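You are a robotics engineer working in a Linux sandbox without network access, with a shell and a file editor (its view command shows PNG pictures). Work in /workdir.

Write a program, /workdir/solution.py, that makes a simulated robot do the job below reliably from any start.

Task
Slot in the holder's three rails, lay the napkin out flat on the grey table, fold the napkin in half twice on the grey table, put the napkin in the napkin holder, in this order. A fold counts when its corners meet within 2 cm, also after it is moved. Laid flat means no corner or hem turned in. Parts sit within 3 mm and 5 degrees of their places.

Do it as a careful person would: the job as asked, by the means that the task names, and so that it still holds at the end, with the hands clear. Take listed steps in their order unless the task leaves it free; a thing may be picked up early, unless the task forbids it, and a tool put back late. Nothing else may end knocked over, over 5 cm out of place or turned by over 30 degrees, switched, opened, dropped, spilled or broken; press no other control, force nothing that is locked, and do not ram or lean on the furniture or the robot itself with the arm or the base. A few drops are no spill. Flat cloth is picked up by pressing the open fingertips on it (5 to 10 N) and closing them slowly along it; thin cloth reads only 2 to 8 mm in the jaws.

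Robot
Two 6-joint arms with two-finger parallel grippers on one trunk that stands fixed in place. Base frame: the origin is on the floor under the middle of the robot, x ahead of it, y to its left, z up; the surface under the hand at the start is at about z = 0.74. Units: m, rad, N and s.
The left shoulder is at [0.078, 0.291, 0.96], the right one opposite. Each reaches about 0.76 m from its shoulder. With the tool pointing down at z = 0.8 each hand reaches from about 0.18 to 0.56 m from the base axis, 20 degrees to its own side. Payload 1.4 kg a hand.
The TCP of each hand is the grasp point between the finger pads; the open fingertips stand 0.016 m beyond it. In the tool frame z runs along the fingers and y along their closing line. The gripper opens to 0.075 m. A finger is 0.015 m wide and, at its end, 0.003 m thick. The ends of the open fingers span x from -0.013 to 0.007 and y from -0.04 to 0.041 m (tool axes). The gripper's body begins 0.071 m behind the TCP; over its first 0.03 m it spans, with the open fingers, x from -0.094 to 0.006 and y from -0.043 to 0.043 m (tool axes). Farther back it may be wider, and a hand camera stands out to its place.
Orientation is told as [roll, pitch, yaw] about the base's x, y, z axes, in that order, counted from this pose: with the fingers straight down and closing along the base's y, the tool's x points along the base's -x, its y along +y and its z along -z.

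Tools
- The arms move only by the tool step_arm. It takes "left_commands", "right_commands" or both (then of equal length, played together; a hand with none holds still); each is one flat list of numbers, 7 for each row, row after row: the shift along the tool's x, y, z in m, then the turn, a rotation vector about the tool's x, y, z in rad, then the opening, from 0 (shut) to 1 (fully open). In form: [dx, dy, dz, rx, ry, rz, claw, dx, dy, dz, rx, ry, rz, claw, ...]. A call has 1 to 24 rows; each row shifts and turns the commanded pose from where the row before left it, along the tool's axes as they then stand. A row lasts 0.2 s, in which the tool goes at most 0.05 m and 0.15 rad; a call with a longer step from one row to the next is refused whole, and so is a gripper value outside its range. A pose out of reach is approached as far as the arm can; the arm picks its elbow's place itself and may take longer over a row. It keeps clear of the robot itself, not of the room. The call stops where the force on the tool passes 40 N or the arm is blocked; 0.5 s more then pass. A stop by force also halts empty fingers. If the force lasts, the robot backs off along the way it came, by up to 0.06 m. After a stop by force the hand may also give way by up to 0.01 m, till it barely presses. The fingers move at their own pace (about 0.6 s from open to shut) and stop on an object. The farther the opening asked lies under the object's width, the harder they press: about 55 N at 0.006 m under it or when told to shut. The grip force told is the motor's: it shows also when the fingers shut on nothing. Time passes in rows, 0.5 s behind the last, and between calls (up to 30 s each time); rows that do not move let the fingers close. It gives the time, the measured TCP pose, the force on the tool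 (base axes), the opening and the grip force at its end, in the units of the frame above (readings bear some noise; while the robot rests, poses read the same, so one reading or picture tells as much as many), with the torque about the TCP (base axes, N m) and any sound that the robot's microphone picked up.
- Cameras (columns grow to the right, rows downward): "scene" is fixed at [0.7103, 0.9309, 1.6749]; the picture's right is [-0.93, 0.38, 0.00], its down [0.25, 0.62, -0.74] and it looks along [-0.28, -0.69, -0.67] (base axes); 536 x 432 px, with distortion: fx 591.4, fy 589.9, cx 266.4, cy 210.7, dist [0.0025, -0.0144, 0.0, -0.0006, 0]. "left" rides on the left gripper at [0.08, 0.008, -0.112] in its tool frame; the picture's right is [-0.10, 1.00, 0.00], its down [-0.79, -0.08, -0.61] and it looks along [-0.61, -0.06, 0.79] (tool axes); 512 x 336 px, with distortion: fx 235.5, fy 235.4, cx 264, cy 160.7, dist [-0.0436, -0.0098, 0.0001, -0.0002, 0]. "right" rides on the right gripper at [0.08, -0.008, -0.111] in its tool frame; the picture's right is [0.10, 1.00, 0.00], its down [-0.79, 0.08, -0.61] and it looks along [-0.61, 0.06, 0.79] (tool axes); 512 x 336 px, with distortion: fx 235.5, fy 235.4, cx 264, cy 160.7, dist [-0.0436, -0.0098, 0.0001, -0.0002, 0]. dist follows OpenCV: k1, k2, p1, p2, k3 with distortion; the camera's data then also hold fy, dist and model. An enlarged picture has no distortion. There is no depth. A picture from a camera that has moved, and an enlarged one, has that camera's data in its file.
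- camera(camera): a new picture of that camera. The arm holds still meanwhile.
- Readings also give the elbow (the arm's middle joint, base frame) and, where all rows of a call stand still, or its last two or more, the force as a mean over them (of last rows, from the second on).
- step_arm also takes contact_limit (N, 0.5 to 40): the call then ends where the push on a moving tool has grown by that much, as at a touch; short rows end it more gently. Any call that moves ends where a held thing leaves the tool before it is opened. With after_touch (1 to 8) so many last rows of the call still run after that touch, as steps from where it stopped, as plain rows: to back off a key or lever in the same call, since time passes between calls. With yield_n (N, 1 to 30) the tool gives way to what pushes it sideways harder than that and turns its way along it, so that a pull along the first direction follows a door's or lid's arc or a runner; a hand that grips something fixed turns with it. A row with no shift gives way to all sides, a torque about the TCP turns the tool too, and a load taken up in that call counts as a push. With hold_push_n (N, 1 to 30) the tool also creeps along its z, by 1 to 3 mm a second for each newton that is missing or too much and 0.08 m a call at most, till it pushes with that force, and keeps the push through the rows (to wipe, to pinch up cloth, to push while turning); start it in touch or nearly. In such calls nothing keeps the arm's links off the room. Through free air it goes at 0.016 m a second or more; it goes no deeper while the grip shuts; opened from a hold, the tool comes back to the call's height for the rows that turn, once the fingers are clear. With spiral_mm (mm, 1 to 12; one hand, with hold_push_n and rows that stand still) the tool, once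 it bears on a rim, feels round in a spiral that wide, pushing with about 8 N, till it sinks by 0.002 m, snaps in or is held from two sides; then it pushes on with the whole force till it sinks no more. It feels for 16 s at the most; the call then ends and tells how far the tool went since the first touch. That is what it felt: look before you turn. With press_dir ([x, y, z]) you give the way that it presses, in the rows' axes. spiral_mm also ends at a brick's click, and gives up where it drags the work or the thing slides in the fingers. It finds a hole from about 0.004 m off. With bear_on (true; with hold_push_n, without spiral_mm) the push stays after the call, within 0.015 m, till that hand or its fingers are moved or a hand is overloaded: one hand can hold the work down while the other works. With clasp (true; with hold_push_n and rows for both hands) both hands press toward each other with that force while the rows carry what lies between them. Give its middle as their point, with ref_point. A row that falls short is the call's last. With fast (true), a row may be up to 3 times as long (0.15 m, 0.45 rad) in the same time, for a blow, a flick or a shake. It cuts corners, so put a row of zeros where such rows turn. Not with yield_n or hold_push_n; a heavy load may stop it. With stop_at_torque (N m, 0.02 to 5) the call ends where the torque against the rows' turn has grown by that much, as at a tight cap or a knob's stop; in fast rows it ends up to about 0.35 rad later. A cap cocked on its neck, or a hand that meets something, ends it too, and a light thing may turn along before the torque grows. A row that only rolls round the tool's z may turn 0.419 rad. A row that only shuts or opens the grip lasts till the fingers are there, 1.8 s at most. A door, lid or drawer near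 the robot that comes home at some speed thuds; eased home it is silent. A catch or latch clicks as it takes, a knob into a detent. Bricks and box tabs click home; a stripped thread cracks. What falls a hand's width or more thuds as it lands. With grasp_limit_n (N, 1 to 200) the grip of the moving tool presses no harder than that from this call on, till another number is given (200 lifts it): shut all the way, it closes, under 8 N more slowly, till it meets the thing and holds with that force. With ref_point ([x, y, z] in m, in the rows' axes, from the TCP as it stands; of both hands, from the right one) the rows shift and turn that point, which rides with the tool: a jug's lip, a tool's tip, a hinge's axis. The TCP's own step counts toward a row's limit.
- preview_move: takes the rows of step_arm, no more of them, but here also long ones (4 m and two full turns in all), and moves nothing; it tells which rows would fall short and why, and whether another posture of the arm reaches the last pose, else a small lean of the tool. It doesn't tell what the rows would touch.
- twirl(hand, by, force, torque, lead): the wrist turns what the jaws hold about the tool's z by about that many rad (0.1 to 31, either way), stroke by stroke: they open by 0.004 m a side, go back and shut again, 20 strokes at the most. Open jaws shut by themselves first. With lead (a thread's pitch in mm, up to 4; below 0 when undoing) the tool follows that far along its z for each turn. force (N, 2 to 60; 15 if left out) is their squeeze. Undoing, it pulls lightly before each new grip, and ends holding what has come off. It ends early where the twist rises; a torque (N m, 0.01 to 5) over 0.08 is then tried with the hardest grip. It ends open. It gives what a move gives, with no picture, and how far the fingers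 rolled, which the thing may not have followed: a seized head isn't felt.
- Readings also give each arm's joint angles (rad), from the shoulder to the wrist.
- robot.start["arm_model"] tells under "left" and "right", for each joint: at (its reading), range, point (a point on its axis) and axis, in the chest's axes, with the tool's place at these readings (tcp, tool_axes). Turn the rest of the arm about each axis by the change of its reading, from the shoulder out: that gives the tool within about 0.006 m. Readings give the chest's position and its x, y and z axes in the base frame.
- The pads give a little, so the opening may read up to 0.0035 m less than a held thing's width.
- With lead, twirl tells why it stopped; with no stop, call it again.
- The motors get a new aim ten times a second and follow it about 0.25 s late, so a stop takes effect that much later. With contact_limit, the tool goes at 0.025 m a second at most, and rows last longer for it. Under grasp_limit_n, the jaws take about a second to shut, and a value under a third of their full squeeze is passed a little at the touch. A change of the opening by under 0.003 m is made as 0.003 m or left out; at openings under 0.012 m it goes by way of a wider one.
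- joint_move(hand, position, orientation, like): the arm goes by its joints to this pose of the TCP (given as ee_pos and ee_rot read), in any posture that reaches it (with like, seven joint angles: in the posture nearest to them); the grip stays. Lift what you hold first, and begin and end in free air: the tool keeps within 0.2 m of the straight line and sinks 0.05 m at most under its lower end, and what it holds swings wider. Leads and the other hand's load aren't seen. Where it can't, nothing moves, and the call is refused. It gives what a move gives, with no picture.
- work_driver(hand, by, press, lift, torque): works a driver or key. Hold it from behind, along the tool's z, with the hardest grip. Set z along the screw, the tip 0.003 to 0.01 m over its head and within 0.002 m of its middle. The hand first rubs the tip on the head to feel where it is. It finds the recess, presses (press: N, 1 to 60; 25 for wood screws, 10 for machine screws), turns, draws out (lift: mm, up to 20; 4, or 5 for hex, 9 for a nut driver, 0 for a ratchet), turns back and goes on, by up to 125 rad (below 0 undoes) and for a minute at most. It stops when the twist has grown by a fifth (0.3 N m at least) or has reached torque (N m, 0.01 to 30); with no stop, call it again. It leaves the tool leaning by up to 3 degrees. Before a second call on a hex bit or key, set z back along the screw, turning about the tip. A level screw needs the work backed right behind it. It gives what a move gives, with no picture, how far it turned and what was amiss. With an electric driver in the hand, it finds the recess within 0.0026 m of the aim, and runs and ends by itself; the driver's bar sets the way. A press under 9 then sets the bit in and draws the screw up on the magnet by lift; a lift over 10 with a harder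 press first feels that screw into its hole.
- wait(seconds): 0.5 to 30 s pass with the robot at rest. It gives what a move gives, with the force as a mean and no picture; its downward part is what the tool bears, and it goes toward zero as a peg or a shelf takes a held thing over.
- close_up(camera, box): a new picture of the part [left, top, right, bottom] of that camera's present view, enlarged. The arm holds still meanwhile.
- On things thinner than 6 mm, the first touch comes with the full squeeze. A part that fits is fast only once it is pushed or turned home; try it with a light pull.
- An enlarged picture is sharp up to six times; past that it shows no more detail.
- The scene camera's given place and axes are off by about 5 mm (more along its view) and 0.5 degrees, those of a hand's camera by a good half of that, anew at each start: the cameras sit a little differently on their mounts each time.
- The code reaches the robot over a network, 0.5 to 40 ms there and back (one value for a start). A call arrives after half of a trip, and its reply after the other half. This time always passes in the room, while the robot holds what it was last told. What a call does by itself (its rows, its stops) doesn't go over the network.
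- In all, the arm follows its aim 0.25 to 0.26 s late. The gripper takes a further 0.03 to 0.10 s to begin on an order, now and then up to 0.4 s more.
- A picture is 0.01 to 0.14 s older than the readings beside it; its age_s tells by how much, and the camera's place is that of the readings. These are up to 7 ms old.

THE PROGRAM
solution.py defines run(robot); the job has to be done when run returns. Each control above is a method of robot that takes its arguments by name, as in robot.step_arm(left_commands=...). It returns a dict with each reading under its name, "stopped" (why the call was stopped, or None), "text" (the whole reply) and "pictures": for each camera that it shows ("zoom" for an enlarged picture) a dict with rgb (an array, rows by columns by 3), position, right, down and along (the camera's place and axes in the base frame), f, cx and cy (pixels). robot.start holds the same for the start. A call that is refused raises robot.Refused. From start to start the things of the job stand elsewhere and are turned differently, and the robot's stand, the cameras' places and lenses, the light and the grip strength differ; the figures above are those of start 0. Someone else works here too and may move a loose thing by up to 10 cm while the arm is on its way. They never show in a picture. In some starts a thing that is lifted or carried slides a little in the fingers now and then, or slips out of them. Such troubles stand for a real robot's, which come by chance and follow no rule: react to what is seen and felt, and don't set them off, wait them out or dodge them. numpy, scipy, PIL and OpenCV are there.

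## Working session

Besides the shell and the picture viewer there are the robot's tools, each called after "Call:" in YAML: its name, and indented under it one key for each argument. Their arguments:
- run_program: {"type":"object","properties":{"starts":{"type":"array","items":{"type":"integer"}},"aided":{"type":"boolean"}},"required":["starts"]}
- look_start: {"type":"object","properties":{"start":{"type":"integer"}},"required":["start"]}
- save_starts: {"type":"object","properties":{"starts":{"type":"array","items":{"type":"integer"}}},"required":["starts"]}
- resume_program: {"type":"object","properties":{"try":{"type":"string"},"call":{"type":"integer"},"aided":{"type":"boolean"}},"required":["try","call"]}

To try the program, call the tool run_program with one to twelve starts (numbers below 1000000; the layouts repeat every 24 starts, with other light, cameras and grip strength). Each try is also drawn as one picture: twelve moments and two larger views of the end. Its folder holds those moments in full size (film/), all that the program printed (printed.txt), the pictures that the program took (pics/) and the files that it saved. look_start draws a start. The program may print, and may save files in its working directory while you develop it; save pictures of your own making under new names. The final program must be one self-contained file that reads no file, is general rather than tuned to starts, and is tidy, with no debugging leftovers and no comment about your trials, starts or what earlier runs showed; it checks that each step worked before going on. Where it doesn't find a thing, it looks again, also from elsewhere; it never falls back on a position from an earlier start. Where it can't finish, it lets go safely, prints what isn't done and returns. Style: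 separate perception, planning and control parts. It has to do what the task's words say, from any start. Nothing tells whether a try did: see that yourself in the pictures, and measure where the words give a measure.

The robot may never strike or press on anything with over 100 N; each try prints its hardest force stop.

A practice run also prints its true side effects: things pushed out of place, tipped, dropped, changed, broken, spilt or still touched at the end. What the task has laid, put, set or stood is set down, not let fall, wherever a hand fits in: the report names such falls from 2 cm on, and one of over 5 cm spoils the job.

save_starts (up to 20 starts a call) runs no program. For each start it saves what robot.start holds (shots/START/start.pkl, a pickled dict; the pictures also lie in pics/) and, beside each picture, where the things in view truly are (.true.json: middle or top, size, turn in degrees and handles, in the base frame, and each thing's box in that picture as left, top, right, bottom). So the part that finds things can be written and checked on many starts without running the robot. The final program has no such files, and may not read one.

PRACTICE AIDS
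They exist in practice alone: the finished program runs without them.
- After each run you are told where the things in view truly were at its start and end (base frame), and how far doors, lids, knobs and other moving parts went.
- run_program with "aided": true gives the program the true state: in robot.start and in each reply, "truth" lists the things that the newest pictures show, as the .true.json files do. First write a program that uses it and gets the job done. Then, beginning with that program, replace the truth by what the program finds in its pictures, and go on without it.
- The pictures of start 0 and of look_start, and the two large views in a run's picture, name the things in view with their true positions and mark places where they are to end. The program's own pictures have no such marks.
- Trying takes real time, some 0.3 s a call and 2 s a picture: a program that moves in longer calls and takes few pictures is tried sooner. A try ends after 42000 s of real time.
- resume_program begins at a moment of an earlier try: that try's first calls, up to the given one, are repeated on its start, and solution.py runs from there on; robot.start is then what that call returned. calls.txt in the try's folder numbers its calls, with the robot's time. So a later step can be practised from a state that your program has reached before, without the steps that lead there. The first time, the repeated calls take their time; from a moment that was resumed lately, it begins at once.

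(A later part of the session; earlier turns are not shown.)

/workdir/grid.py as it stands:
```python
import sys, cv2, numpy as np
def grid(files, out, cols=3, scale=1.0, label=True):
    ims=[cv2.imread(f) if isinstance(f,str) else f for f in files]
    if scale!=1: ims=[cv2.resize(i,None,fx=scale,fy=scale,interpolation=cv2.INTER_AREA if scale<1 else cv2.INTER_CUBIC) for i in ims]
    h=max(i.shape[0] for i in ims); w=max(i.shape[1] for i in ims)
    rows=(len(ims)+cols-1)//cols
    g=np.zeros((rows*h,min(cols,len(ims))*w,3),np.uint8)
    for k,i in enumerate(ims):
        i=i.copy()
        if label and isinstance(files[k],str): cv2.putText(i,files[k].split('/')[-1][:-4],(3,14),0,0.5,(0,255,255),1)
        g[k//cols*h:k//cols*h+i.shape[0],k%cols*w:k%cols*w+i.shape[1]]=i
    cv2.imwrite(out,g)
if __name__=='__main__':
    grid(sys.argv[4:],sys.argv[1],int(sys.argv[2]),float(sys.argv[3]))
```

Call:
run_program:
  starts: [4,5]

```text
start 4: the program ran to its end; ended at 16 s after 16 calls; force stops 0; side effects: none; picture: runs/008_start4/film.png
truly, at the start (base frame, m): rhinestone rail middle [0.3, 0.164, 0.752], turned -93.0 degrees; rhinestone rail middle [0.338, 0.188, 0.752], turned -92.0 degrees; rhinestone rail middle [0.381, 0.176, 0.752], turned -94.0 degrees; napkin middle [0.415, -0.202, 0.757], its own corners [[0.457, -0.169, 0.741], [0.469, -0.221, 0.79], [0.443, -0.327, 0.741], [0.331, -0.13, 0.741]], 30% lying open; grey table top [0.595, -0.07, 0.74], turned -90.0 degrees; napkin holder top [0.54, 0.205, 0.748], turned -90.0 degrees; napkin holder middle [0.54, 0.205, 0.766], turned -90.0 degrees; little drawer middle [0.344, 0.455, 0.755], turned -90.0 degrees; little drawer middle [0.499, 0.415, 0.755], turned -90.0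 degrees
truly, at the end (base frame, m): rhinestone rail middle [0.3, 0.164, 0.752], turned -93.0 degrees; rhinestone rail middle [0.338, 0.188, 0.752], turned -92.0 degrees; rhinestone rail middle [0.381, 0.176, 0.752], turned -94.0 degrees; napkin middle [0.415, -0.202, 0.757], its own corners [[0.457, -0.169, 0.741], [0.469, -0.221, 0.79], [0.443, -0.327, 0.741], [0.331, -0.13, 0.741]], 30% lying open; grey table top [0.595, -0.07, 0.74], turned -90.0 degrees; napkin holder top [0.54, 0.205, 0.748], turned -90.0 degrees; napkin holder middle [0.54, 0.205, 0.766], turned -90.0 degrees; little drawer middle [0.499, 0.415, 0.755], turned -90.0 degrees; little drawer middle [0.344, 0.455, 0.755], turned -90.0 degrees; red tape gun middle [0.449, -0.576, 0.769], turned 10.0 degrees; chest top middle [0.505, 0.558, 0.755], turned -90.0 degrees; little drawer middle [0.344, 0.58, 0.755], turned -90.0 degrees

start 5: the program ran to its end; ended at 16 s after 16 calls; force stops 0; side effects: none; picture: runs/008_start5/film.png
truly, at the start (base frame, m): rhinestone rail middle [0.275, 0.223, 0.752], turned -90.0 degrees; rhinestone rail middle [0.333, 0.14, 0.752], turned -84.0 degrees; rhinestone rail middle [0.389, 0.204, 0.752], turned -89.0 degrees; napkin middle [0.512, -0.21, 0.759], its own corners [[0.538, -0.168, 0.741], [0.608, -0.231, 0.743], [0.516, -0.357, 0.741], [0.448, -0.176, 0.741]], 30% lying open; grey table top [0.595, -0.07, 0.74], turned -90.0 degrees; napkin holder top [0.54, 0.205, 0.748], turned -90.0 degrees; napkin holder middle [0.54, 0.205, 0.766], turned -90.0 degrees; little drawer middle [0.344, 0.455, 0.755], turned -90.0 degrees; little drawer middle [0.499, 0.415, 0.755], turned -90.0 degrees
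truly, at the end (base frame, m): rhinestone rail middle [0.275, 0.223, 0.752], turned -90.0 degrees; rhinestone rail middle [0.333, 0.14, 0.752], turned -84.0 degrees; rhinestone rail middle [0.389, 0.204, 0.752], turned -89.0 degrees; napkin middle [0.512, -0.21, 0.759], its own corners [[0.538, -0.168, 0.741], [0.608, -0.231, 0.743], [0.516, -0.357, 0.741], [0.448, -0.176, 0.741]], 30% lying open; grey table top [0.595, -0.07, 0.74], turned -90.0 degrees; napkin holder top [0.54, 0.205, 0.748], turned -90.0 degrees; napkin holder middle [0.54, 0.205, 0.766], turned -90.0 degrees; little drawer middle [0.499, 0.415, 0.755], turned -90.0 degrees; little drawer middle [0.344, 0.455, 0.755], turned -90.0 degrees; red tape gun middle [0.449, -0.576, 0.769], turned 10.0 degrees; chest top middle [0.505, 0.558, 0.755], turned -90.0 degrees; little drawer middle [0.344, 0.58, 0.755], turned -90.0 degrees
```

```bash
cd /workdir; r=$(ls runs | tail -1 | cut -c1-3); for d in runs/$r*; do echo $d; cat $d/log.txt; done
```

```text
runs/008_start4
jm 1.0 [0.4088, 0.2536, 0.8767] [0.003, 0.042, 0.043]
jm 0.7 [0.4134, 0.2513, 0.8771] [0.0, 0.023, 0.012]
jm 1.0999999999999999 [0.4123, -0.2537, 0.8803] [-0.009, 0.019, -0.052]
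jm 0.8000000000000003 [0.4146, -0.252, 0.8809] [-0.007, 0.011, -0.014]
0.1 5 | [  6. -28.  15. -15.  18.  12.] F[-0.12 -0.55 -2.12 -1.67  0.06  0.05] T[ 0.05 -0.01 -0.05] | [  4. -29.  24. -22.  18.  14.]
0.01 1 | [  5. -28.  13. -11.  11.  11.] F[ 0.17 -0.87 -2.21 -1.55 -0.05  0.08] T[ 0.08 -0.06 -0.03] | [  0. -32.  21. -16.   5.   8.]
0.004 1 | [  9. -31.  16. -15.  15.  15.] F[-0.41 -0.45 -1.62 -1.25  0.2   0.  ] T[ 0.04 -0.09 -0.05] | [  4. -30.  20. -15.   8.  10.]
-0.1 5 | [ -2.  16. -13.  14. -15. -10.] F[ 0.01  1.26  2.42  1.48  0.   -0.04] T[-0.04  0.02  0.06] | [ -9.  19. -17.  17. -10. -17.]
-0.01 1 | [ -5.  16. -12.  12. -15.  -9.] F[ 0.38  0.75  2.15  1.57 -0.16  0.  ] T[-0.08  0.04  0.01] | [-10.  19. -17.  15. -13. -13.]
-0.004 1 | [ -5.  12.  -4.   5. -12. -10.] F[ 0.54  0.99  2.16  1.43 -0.23  0.03] T[-0.08  0.04  0.01] | [ -7.  22. -20.  16. -12. -11.]
0.1 2 | [  1. -23.  10. -20.  22.  17.] F[ 0.1  -0.5  -1.7  -1.3  -0.04  0.06] T[ 0.08 -0.02 -0.04] | [  0. -29.  21. -27.  20.  19.]
0.01 1 | [  7. -26.  10. -14.  14.  15.] F[-0.12 -0.87 -2.32 -1.65  0.08  0.05] T[ 0.06 -0.03 -0.05] | [  3. -34.  28. -23.  11.  13.]
-0.1 2 | [  3.  26. -29.  21. -12. -12.] F[-0.07  0.83  1.99  1.36  0.04 -0.05] T[-0.04  0.06  0.03] | [ -2.  18.  -7.   7. -16. -19.]
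-0.01 1 | [ -2.  23. -20.  14.  -9. -10.] F[ 0.06  0.75  2.25  1.68 -0.01 -0.04] T[-0.06  0.01  0.03] | [ -9.  18.  -9.   5. -12. -17.]
0.3 5 | [  2. -28.  19. -24.  28.  18.] F[ 0.41 -0.58 -2.12 -1.58 -0.13  0.15] T[ 0.11 -0.04 -0.09] | [  3. -17.  16. -31.  28.  25.]
-0.3 5 | [ -0.  18. -22.  24. -24. -20.] F[-0.17  1.24  2.41  1.49  0.09 -0.06] T[-0.05  0.06  0.04] | [  2.  20. -16.  17. -24. -22.]
runs/008_start5
jm 1.0 [0.4088, 0.2539, 0.8759] [0.014, 0.047, 0.043]
jm 0.8 [0.4137, 0.2539, 0.876] [0.011, 0.026, 0.016]
jm 0.9999999999999998 [0.4096, -0.2543, 0.8776] [-0.006, 0.042, -0.051]
jm 0.7000000000000002 [0.4142, -0.2519, 0.878] [-0.002, 0.021, -0.01]
0.1 5 | [  3. -26.  16. -18.  15.   8.] F[-0.37 -0.6  -1.98 -1.5   0.18  0.01] T[ 0.06 -0.06 -0.07] | [  3. -22.   8. -11.  18.  12.]
0.01 1 | [ 10. -28.  16. -14.  18.  13.] F[-0.24 -0.98 -2.42 -1.68  0.13  0.03] T[ 0.08 -0.06 -0.05] | [  4. -29.  15. -14.  14.  10.]
0.004 1 | [  8. -27.  15. -13.  13.  10.] F[-0.53 -0.38 -1.71 -1.39  0.25 -0.01] T[ 0.05 -0.06 -0.07] | [  5. -25.  10.  -8.  13.   8.]
-0.1 5 | [ -6.  16. -12.   7. -19. -17.] F[ 0.42  0.74  2.11  1.54 -0.19  0.01] T[-0.03  0.05  0.05] | [ -4.  19. -13.   9. -14. -13.]
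-0.01 1 | [ -6.  15.  -8.   5. -12.  -9.] F[ 0.36  0.86  2.47  1.81 -0.15 -0.01] T[-0.    0.06  0.06] | [ -6.  21. -15.  10. -15. -11.]
-0.004 1 | [ -8.  18. -10.   3. -12.  -8.] F[ 0.35  0.7   1.96  1.42 -0.15  0.  ] T[-0.05  0.08  0.05] | [ -4.  17. -11.   5. -12. -11.]
0.1 2 | [  1. -24.  18. -20.  20.  14.] F[-0.35 -0.7  -2.18 -1.63  0.17  0.02] T[ 0.04 -0.1  -0.06] | [  0. -31.  21. -16.  22.  14.]
0.01 1 | [  8. -28.  21. -19.  12.  13.] F[-0.79 -0.84 -2.38 -1.73  0.38 -0.03] T[ 0.06 -0.08 -0.08] | [  4. -29.  15. -11.  12.   8.]
-0.1 2 | [ -1.  21. -14.  14. -21. -17.] F[-0.01  0.87  2.18  1.52  0.01 -0.04] T[-0.04  0.02  0.07] | [ -1.  25. -21.  21. -21. -19.]
-0.01 1 | [-10.  21. -19.  10. -12. -11.] F[ 0.37  1.04  2.27  1.48 -0.15  0.  ] T[-0.04  0.06  0.02] | [ -6.  20. -18.  10. -10. -13.]
0.3 5 | [  2. -19.   8. -19.  30.  20.] F[ 0.18 -0.75 -2.05 -1.41 -0.02  0.11] T[ 0.07 -0.06 -0.09] | [  1. -22.  14. -21.  30.  22.]
-0.3 5 | [ -1.  25. -26.  24. -26. -18.] F[ 0.1   1.25  2.47  1.54 -0.03 -0.03] T[-0.02  0.07  0.09] | [ -3.  18. -14.  19. -28. -25.]
```

```bash
cd /workdir && ls -la . parts runs && cat build.py lib.py
```

```text
.:
total 312
drwxr-xr-x  8 agent agent   4096 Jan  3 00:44 .
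drwxr-xr-x 22 root  root    4096 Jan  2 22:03 ..
-rw-r--r--  1 agent agent    942 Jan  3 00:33 an1.py
-rw-r--r--  1 agent agent   2518 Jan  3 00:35 an2.py
-rw-r--r--  1 agent agent   1688 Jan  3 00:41 an3.py
-rw-r--r--  1 agent agent   1334 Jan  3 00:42 an4.py
-rw-r--r--  1 agent agent   1529 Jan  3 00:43 an5.py
-rw-r--r--  1 agent agent    407 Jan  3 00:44 build.py
-rw-r--r--  1 agent agent    716 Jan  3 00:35 crop.py
-rw-r--r--  1 agent agent 218104 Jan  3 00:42 err.pkl
-rw-r--r--  1 agent agent   1536 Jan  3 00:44 exp.py
-rw-r--r--  1 agent agent    800 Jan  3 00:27 grid.py
-rw-r--r--  1 agent agent    599 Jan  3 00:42 lib.py
drwxr-xr-x  2 agent agent   4096 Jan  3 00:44 parts
drwxr-xr-x  2 agent agent   4096 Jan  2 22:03 pics
drwxr-xr-x 16 agent agent   4096 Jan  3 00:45 runs
drwxr-xr-x 26 agent agent   4096 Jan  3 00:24 shots
-rw-r--r--  1 agent agent  18582 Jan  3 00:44 solution.py
drwxr-xr-x  3 agent agent   4096 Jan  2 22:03 start0
drwxr-xr-x  2 agent agent   4096 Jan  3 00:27 view

parts:
total 44
drwxr-xr-x 2 agent agent 4096 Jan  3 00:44 .
drwxr-xr-x 8 agent agent 4096 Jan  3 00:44 ..
-rw-r--r-- 1 agent agent  866 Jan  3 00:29 base0.py
-rw-r--r-- 1 agent agent 5156 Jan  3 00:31 dev.py
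-rw-r--r-- 1 agent agent  614 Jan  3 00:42 p00_head.py
-rw-r--r-- 1 agent agent 2257 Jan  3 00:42 p10_geometry.py
-rw-r--r-- 1 agent agent 7542 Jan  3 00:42 p20_view.py
-rw-r--r-- 1 agent agent 3859 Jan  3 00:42 p22_holder.py
-rw-r--r-- 1 agent agent 2773 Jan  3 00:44 p40_kin.py

runs:
total 64
drwxr-xr-x 16 agent agent 4096 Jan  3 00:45 .
drwxr-xr-x  8 agent agent 4096 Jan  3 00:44 ..
drwxr-xr-x  4 agent agent 4096 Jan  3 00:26 003_start12
drwxr-xr-x  4 agent agent 4096 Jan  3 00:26 003_start18
drwxr-xr-x  3 agent agent 4096 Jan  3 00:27 004_start18
drwxr-xr-x  4 agent agent 4096 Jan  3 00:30 005_start18
drwxr-xr-x  4 agent agent 4096 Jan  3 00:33 006_start13
drwxr-xr-x  4 agent agent 4096 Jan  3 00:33 006_start18
drwxr-xr-x  4 agent agent 4096 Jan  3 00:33 006_start3
drwxr-xr-x  4 agent agent 4096 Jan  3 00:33 006_start7
drwxr-xr-x  4 agent agent 4096 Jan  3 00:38 007_start12
drwxr-xr-x  4 agent agent 4096 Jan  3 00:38 007_start13
drwxr-xr-x  4 agent agent 4096 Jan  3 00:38 007_start18
drwxr-xr-x  4 agent agent 4096 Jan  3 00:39 007_start19
drwxr-xr-x  4 agent agent 4096 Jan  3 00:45 008_start4
drwxr-xr-x  4 agent agent 4096 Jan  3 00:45 008_start5
import sys,glob,re
src=''.join(open(f).read() for f in sorted(glob.glob('/workdir/parts/p[0-9]*.py')))
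if len(sys.argv)>1 and sys.argv[1]!='final':
    for a in sys.argv[1:]: src+='\n'+open(a).read()
else:
    src=''.join(l for l in src.splitlines(True) if not l.rstrip().endswith('#DEV'))
open('/workdir/solution.py','w').write(src); compile(src,'solution.py','exec'); print(len(src.splitlines()),'lines')
import glob,pickle,json,sys,time,os
src=''.join(open(f).read() for f in sorted(glob.glob('/workdir/parts/p[0-9]*.py')))
exec(compile(src,'all_parts','exec'))
from grid import grid
np.set_printoptions(precision=4, suppress=True, linewidth=170)
def big(v,s=1): return cv2.resize(v.rgb[...,::-1].copy(),None,fx=s,fy=s,interpolation=cv2.INTER_CUBIC)
def dots(im,P,col,s=1,r=1):
    for p in np.reshape(P,(-1,2)): cv2.circle(im,tuple((((p+.5)*s-.5)*16).astype(int)),int(r*16),col,-1,cv2.LINE_AA,4)
def text(im,t,y=14): cv2.putText(im,t,(3,y),0,0.5,(0,0,0),3); cv2.putText(im,t,(3,y),0,0.5,(0,255,255),1)
```

```bash
cd /workdir && for f in parts/p*.py; do echo "#### $f"; cat $f; done
```

```text
#### parts/p00_head.py
"""Builds the napkin holder, spreads the napkin, folds it twice and puts it in the holder."""

import copy

import cv2
import numpy as np
from scipy import ndimage
from scipy.spatial.transform import Rotation

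HANDS = ("left", "right")
TABLE_Z = 0.74

# The holder, measured from the middle of its underside.
BASE_HALF, BASE_TOP = 0.127, 0.008
MIRROR_HALF = 0.104
POST_AT, POST_HALF, POST_TOP = 0.115, 0.010, 0.038
CHEEK_TOP = 0.0275
PEARL_Z, PEARL_RADIUS = 0.0445, 0.007

RAIL_LENGTH, RAIL_WIDTH, RAIL_HEIGHT = 0.208, 0.012, 0.024
RAIL_HALF = np.array([RAIL_LENGTH, RAIL_WIDTH, RAIL_HEIGHT]) / 2
DEBUG = {}  #DEV
#### parts/p10_geometry.py


# =============================================================================
# Geometry
# =============================================================================

UP = np.array([0.0, 0.0, 1.0])
FINGERS_DOWN = np.diag([-1.0, 1.0, -1.0])


def unit(v):
    v = np.asarray(v, float)
    return v / max(np.linalg.norm(v), 1e-12)


def norm(v):
    return float(np.linalg.norm(v))


def rot(vector):
    return cv2.Rodrigues(np.asarray(vector, float).reshape(3, 1))[0]


def rotvec(matrix):
    return Rotation.from_matrix(matrix).as_rotvec()


def heading(v):
    return float(np.arctan2(v[1], v[0]))


def direction(angle):
    return np.array([np.cos(angle), np.sin(angle), 0.0])


def wrap(angle, period=2 * np.pi):
    return (angle + period / 2) % period - period / 2


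def at_height(point, z):
    return np.array([point[0], point[1], z], float)


class Pose:
    """A rigid frame: origin p and axes R (columns)."""

    def __init__(self, p=(0.0, 0.0, 0.0), R=None):
        self.p = np.array(p, float)
        self.R = np.eye(3) if R is None else np.array(R, float)

    def __matmul__(self, other):
        if isinstance(other, Pose):
            return Pose(self.R @ other.p + self.p, self.R @ other.R)
        return np.asarray(other, float) @ self.R.T + self.p

    def inverse(self):
        return Pose(-self.R.T @ self.p, self.R.T)

    def shifted(self, shift):
        return Pose(self.p + shift, self.R)

    def turned(self, vector, pivot=None):
        pivot = self.p if pivot is None else pivot
        turn = rot(vector)
        return Pose(pivot + turn @ (self.p - pivot), turn @ self.R)

    def toward(self, other, part):
        return Pose(self.p + part * (other.p - self.p), self.R @ rot(part * rotvec(self.R.T @ other.R)))

    def gap(self, other):
        """Distance and angle to another frame."""
        return norm(other.p - self.p), norm(rotvec(self.R.T @ other.R))

    @property
    def yaw(self):
        return heading(self.R[:, 0])


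def flat_pose(point, yaw):
    return Pose(point, rot(yaw * UP))


def tool_axes(yaw, lean=(0.0, 0.0)):
    """Fingers down and turned by yaw, then leaning toward the level vector lean by its length."""
    return rot([lean[1], -lean[0], 0.0]) @ rot(yaw * UP) @ FINGERS_DOWN
#### parts/p20_view.py


# =============================================================================
# Perception: pictures and colours
# =============================================================================

class View:
    """A picture with its camera model. grey is the table's colour in that camera."""

    def __init__(self, picture, grey=None):
        self.rgb = picture["rgb"]
        axes = np.array([picture["right"], picture["down"], picture["along"]], float).T
        self.pose = Pose(picture["position"], Rotation.from_matrix(axes).as_matrix())
        self.focal = np.array([picture["f"], picture.get("fy", picture["f"])], float)
        self.centre = np.array([picture["cx"], picture["cy"]], float)
        self.dist = np.array(picture.get("dist", np.zeros(5)), float)
        self.size = np.array(self.rgb.shape[1::-1])
        logs = np.log(cv2.GaussianBlur(self.rgb.astype(np.float32), (0, 0), 0.6) + 8)
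        red, blue = logs[..., 0] - logs[..., 1], logs[..., 2] - logs[..., 1]
        self.light = logs[..., 1]
        self.grey = self.table_colour(red, blue) if grey is None else grey
        self.red, self.blue = red - np.float32(self.grey[0]), blue - np.float32(self.grey[1])
        self.light = self.light - np.float32(self.grey[2])

    def table_colour(self, red, blue):
        """The commonest colour where the table in front of the robot must lie."""
        x, y = np.meshgrid(np.linspace(0.28, 0.72, 45), np.linspace(-0.55, 0.55, 110))
        pixels = self.project(np.c_[x.ravel(), y.ravel(), np.full(x.size, TABLE_Z)])
        u, v = np.round(pixels[self.shows(pixels)]).astype(int).T
        colours = np.c_[red[v, u], blue[v, u], self.light[v, u]]
        colours = colours[(np.abs(colours[:, :2]).max(axis=1) < 0.25) & (colours[:, 2] > 4.45)
                          & (self.rgb[v, u].max(axis=1) < 245)]
        if len(colours) < 20:
            return np.array([0.0, 0.0, 5.0])
        trials = colours[::max(1, len(colours) // 150)]
        near = np.abs(trials[:, None, :2] - colours[None, :, :2]).max(axis=2) < 0.02
        return np.median(colours[near[near.sum(axis=1).argmax()]], axis=0)

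    def placed(self, pose):
        """The same picture, taken to be seen from another camera pose."""
        other = copy.copy(self)
        other.pose = pose
        return other

    def project(self, points):
        local = (np.asarray(points, float) - self.pose.p) @ self.pose.R
        x, y = (local[..., i] / np.maximum(local[..., 2], 1e-4) for i in (0, 1))
        k1, k2, p1, p2 = self.dist[:4]
        r2 = np.minimum(x * x + y * y, 2.2)
        scale = 1 + k1 * r2 + k2 * r2 * r2
        bent = np.stack([x * scale + 2 * p1 * x * y + p2 * (r2 + 2 * x * x),
                         y * scale + 2 * p2 * x * y + p1 * (r2 + 2 * y * y)], axis=-1)
        return np.clip(bent * self.focal + self.centre, -1e4, 1e4)

    def rays(self, pixels):
        bent = (np.asarray(pixels, float) - self.centre) / self.focal
        straight = bent
        for _ in range(6):
            r2 = (straight ** 2).sum(axis=-1, keepdims=True)
            straight = bent / (1 + self.dist[0] * r2 + self.dist[1] * r2 * r2)
        return np.concatenate([straight, np.ones_like(straight[..., :1])], axis=-1) @ self.pose.R.T

    def on_level(self, pixels, z):
        rays = self.rays(pixels)
        return self.pose.p + rays * ((z - self.pose.p[2]) / np.minimum(rays[..., 2:], -1e-3))

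    def shows(self, pixels, margin=1):
        return ((pixels >= margin) & (pixels <= self.size - 1 - margin)).all(axis=-1)

    def sample(self, image, pixels):
        """Values of an image of this view at the pixels; 0 outside."""
        pixels = np.asarray(pixels, np.float32)
        grid = pixels if pixels.ndim == 3 else pixels.reshape(-1, 1, 2)
        values = cv2.remap(image.astype(np.float32, copy=False), grid, None, cv2.INTER_LINEAR)
        return values.reshape(pixels.shape[:-1])

    @property
    def purple(self):
        return np.minimum(self.red, self.blue * 1.3)

    @property
    def gold(self):
        return np.maximum(-self.blue - 0.5 * np.maximum(self.red, 0), 0) * (self.red > -0.08)

    @property
    def copper(self):
        return np.clip(self.red, -0.05, 0.3) * (self.blue < 0.1) * (self.blue > -0.4)

    @property
    def robot(self):
        """Where the dark, colourless hands or arms are."""
        tint = cv2.blur(self.red, (3, 3)), cv2.blur(self.blue, (3, 3))
        return (self.light < -0.45) & (np.abs(tint[0]) < 0.11) & (np.abs(tint[1]) < 0.11)


class Chart:
    """A level grid over the table: rows along x, columns along y."""

    def __init__(self, low, high, cell):
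        self.low, self.cell = np.array(low[:2], float), cell
        self.shape = tuple(np.ceil((np.array(high[:2]) - self.low) / cell).astype(int) + 1)

    def points(self, z):
        return self.point(np.moveaxis(np.indices(self.shape), 0, -1), z)

    def point(self, index, z):
        xy = self.low + self.cell * np.asarray(index, float)
        return np.concatenate([xy, np.full_like(xy[..., :1], z)], axis=-1)

    def index(self, points):
        return (np.asarray(points, float)[..., :2] - self.low) / self.cell

    def draw(self, view, image, z):
        return view.sample(image, view.project(self.points(z)))


def find_steps(view, image, points, along, toward, reach, least):
    """Looks across model edges for the image's rise in the direction toward.

    Gives the pixels found, the edges' normals in the picture, and which of them count."""
    pixels = view.project(points)
    tangent = view.project(points + 1e-3 * along) - pixels
    tangent /= np.maximum(np.linalg.norm(tangent, axis=1, keepdims=True), 1e-9)
    normal = tangent[:, ::-1] * [1, -1]
    normal *= np.where(((view.project(points + 1e-3 * toward) - pixels) * normal).sum(axis=1) < 0, -1, 1)[:, None]
    offsets = np.arange(-reach - 3, reach + 3.01, 0.5)
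    lines = pixels[:, None] + offsets[None, :, None] * normal[:, None]
    profile = sum(view.sample(image, lines + side * tangent[:, None]) for side in (-1.5, 0, 1.5)) / 3
    rise = ndimage.gaussian_filter1d(profile, 2.0, axis=1, order=1)[:, 5:-5] * 6
    best = (rise * (1 - 0.3 * (offsets[5:-5] / (reach + 1)) ** 2))[:, 1:-1].argmax(axis=1) + 1
    before, peak, after = (rise[np.arange(len(best)), best + i] for i in (-1, 0, 1))
    fine = np.clip(0.5 * (before - after) / np.minimum(before - 2 * peak + after, -1e-6), -1, 1)
    found = pixels + (offsets[5:-5][best] + 0.5 * fine)[:, None] * normal
    return found, normal, view.shows(found, 4) & view.shows(pixels, 4) & (peak > least)


def fit_edges(view, frame, points, found, normal, guess, slack, pivot, scale):
    """Moves a frame so that its points fall on the edges found.

    slack tells how far it may well be from the guess (shift, then turn about the pivot)."""
    def pose_of(v):
        return guess.turned(v[3:], pivot).shifted(v[:3])

    def misfit(v):
        return ((view.project(pose_of(v) @ points) - found) * normal).sum(axis=1)

    turn = rotvec(frame.R @ guess.R.T)
    v = np.r_[frame.p - guess.turned(turn, pivot).p, turn]
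    for _ in range(6):
        errors = misfit(v)
        slopes = np.array([(misfit(v + 1e-5 * axis) - errors) / 1e-5 for axis in np.eye(6)]).T
        weights = 1 / (1 + (errors / scale) ** 2) ** 2 / max(scale, 1.0) ** 2
        normal_matrix = slopes.T @ (weights[:, None] * slopes) + np.diag(1 / np.square(slack))
        v = v - np.linalg.solve(normal_matrix, slopes.T @ (weights * errors) + v / np.square(slack))
    return pose_of(v), misfit(v)
#### parts/p22_holder.py


# =============================================================================
# Perception: the holder
# =============================================================================

def spot_holder(view, near=None):
    """The holder's rough pose from its copper frame, and how well that shows."""
    low, high = ((0.1, -0.45), (0.9, 0.75)) if near is None else (near.p - 0.27, near.p + 0.27)
    chart = Chart(low, high, 0.004)
    copper = chart.draw(view, np.minimum(view.copper, 0.2) / 0.2, TABLE_Z + BASE_TOP)
    grid = np.moveaxis(np.indices((75, 75)), 0, -1) * chart.cell - 37 * chart.cell
    best = (-1.0, None)
    for yaw in np.radians(np.arange(-44, 45, 4)):
        ring = np.abs(grid @ rot(yaw * UP)[:2, :2]).max(axis=-1)
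        frame = (ring > MIRROR_HALF) & (ring < BASE_HALF)
        around = ~frame & (ring > MIRROR_HALF - 0.02) & (ring < BASE_HALF + 0.015)
        score = cv2.filter2D(copper, -1, (frame / frame.sum() - around / around.sum()).astype(np.float32),
                             borderType=cv2.BORDER_CONSTANT)
        index = np.unravel_index(score.argmax(), score.shape)
        if score[index] > best[0]:
            best = (float(score[index]), flat_pose(chart.point(index, TABLE_Z), yaw))
    return best[1], best[0]


def holder_edges(eye):
    """Points on the copper frame's edges as seen from eye (holder axes), their run and the copper's side."""
    points, along, toward = [], [], []
    for side in range(4):
        out, run = direction(side * np.pi / 2), direction((side + 1) * np.pi / 2)
        outer_z = 0.0022 if eye @ out > BASE_HALF else BASE_TOP - 0.0004
        for half, z, sign in ((MIRROR_HALF, BASE_TOP, 1), (BASE_HALF - 0.0002, outer_z, -1)):
            for s in np.linspace(-0.094, 0.094, 40):
                points.append(half * out + s * run + z * UP)
                along.append(run)
                toward.append(sign * out)
    return np.array(points), np.array(along), np.array(toward)


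def hidden_by(box, half, eye, points):
    """Which points lie behind a box (pose of its middle, half sizes) as seen from the eye."""
    start = box.inverse() @ eye
    rays = box.inverse() @ points - start
    rays[np.abs(rays) < 1e-9] = 1e-9
    a, b = (-np.asarray(half) - start) / rays, (np.asarray(half) - start) / rays
    enter, leave = np.minimum(a, b).max(axis=1), np.maximum(a, b).min(axis=1)
    return (enter < leave) & (enter < 1) & (leave > 0)


def fit_holder(view, guess, slack, reaches=(14, 7, 3, 2), rails=()):
    """Refines the holder's pose on the frame's edges. Gives the pose and the count of points that agree."""
    points, along, toward = holder_edges(guess.inverse() @ view.pose.p)
    clear = np.ones(len(points), bool)
    for x, y in ((-1, -1), (-1, 1), (1, -1), (1, 1)):
        post = guess @ Pose([x * POST_AT, y * POST_AT, 0.03])
        clear &= ~hidden_by(post, (0.014, 0.014, 0.022), view.pose.p, guess @ points)
    for rail in rails:
        clear &= ~hidden_by(rail, RAIL_HALF + 0.002, view.pose.p, guess @ points)
    points, along, toward = points[clear], along[clear], toward[clear]
    blocked = cv2.dilate((view.fingers | (view.purple > 0.12)).astype(np.uint8), np.ones((7, 7), np.uint8))
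    copper, frame, agree = view.copper, guess, 0
    for reach in reaches:
        found, normal, good = find_steps(view, copper, frame @ points, along @ frame.R.T, toward @ frame.R.T,
                                         reach, 0.06)
        good &= view.sample(blocked, found) == 0
        if good.sum() < 20:
            return frame, 0
        frame, errors = fit_edges(view, frame, points[good], found[good], normal[good], guess, slack,
                                  view.pose.p, max(0.25 * reach, 0.7))
        agree = int((np.abs(errors) < 0.8).sum())
    DEBUG['holder'] = (found[good], errors, points[good])  #DEV
    return frame, agree
#### parts/p40_kin.py


# =============================================================================
# Planning: what the arms can reach
# =============================================================================

class Chain:
    """One arm's kinematics, from the robot's arm model. Works on the six joints that move."""

    MOVING = [0, 1, 3, 4, 5, 6]
    MARGIN = np.array([0.05, 0.06, 0.05, 0.05, 0.05, 0.08])
    LEAST_BEND = 0.25

    def __init__(self, model, chest):
        self.zero = np.array(model["at"])[self.MOVING]
        self.points = chest @ np.array(model["point"])[self.MOVING]
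        self.axes = np.array([unit(a) for a in np.array(model["axis"])[self.MOVING]]) @ chest.R.T
        self.tool = chest @ Pose(model["tcp"], Rotation.from_matrix(np.array(model["tool_axes"]).T).as_matrix())
        self.low, self.high = (np.array(model["range"])[self.MOVING].T + [self.MARGIN, -self.MARGIN])
        upper, fore = unit(self.points[2] - self.points[1]), unit(self.points[3] - self.points[2])
        self.low[2] = self.zero[2] - np.arccos(upper @ fore) + self.LEAST_BEND
        self.base = self.points[0]

    def frames(self, q):
        """The tool's pose, and each joint's axis and a point on it."""
        R, p, axes, points = np.eye(3), np.zeros(3), [], []
        for axis, point, angle in zip(self.axes, self.points, q - self.zero):
            axes.append(R @ axis)
            points.append(R @ point + p)
            R = R @ rot(axis * angle)
            p = points[-1] - R @ point
        return Pose(p, R) @ self.tool, np.array(axes), np.array(points)

    def forward(self, q):
        return self.frames(q)[0]

    def jacobian(self, q):
        tool, axes, points = self.frames(q)
        return tool, np.vstack([np.cross(axes, tool.p - points).T, axes.T])

    def solve(self, pose, q=None):
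        """The joint angles nearest to reaching the pose, and whether they do reach it."""
        if q is None:
            side, out = self.axes[0, 2], heading(pose @ [-0.044, 0, -0.166] - self.base)
            roll = wrap(heading(pose.R[:, 1]) - np.pi / 2 - out)
            q = np.array([side * out, 0.5, 1.6, 0.8, np.pi / 2, -side * roll])
        q, last = np.clip(q, self.low, self.high), np.inf
        for _ in range(30):
            tool, slopes = self.jacobian(q)
            error = np.r_[pose.p - tool.p, cv2.Rodrigues(pose.R @ tool.R.T)[0].ravel()]
            if norm(error) < 1e-4 or abs(last - norm(error)) < 1e-6:
                break
            step = np.linalg.solve(slopes.T @ slopes + 1e-5 * np.eye(6), slopes.T @ error)
            q, last = np.clip(q + step * min(1.0, 0.5 / np.abs(step).max()), self.low, self.high), norm(error)
        return q, norm(error) < 1e-3

    def reaches(self, pose):
        return self.solve(pose)[1]
```

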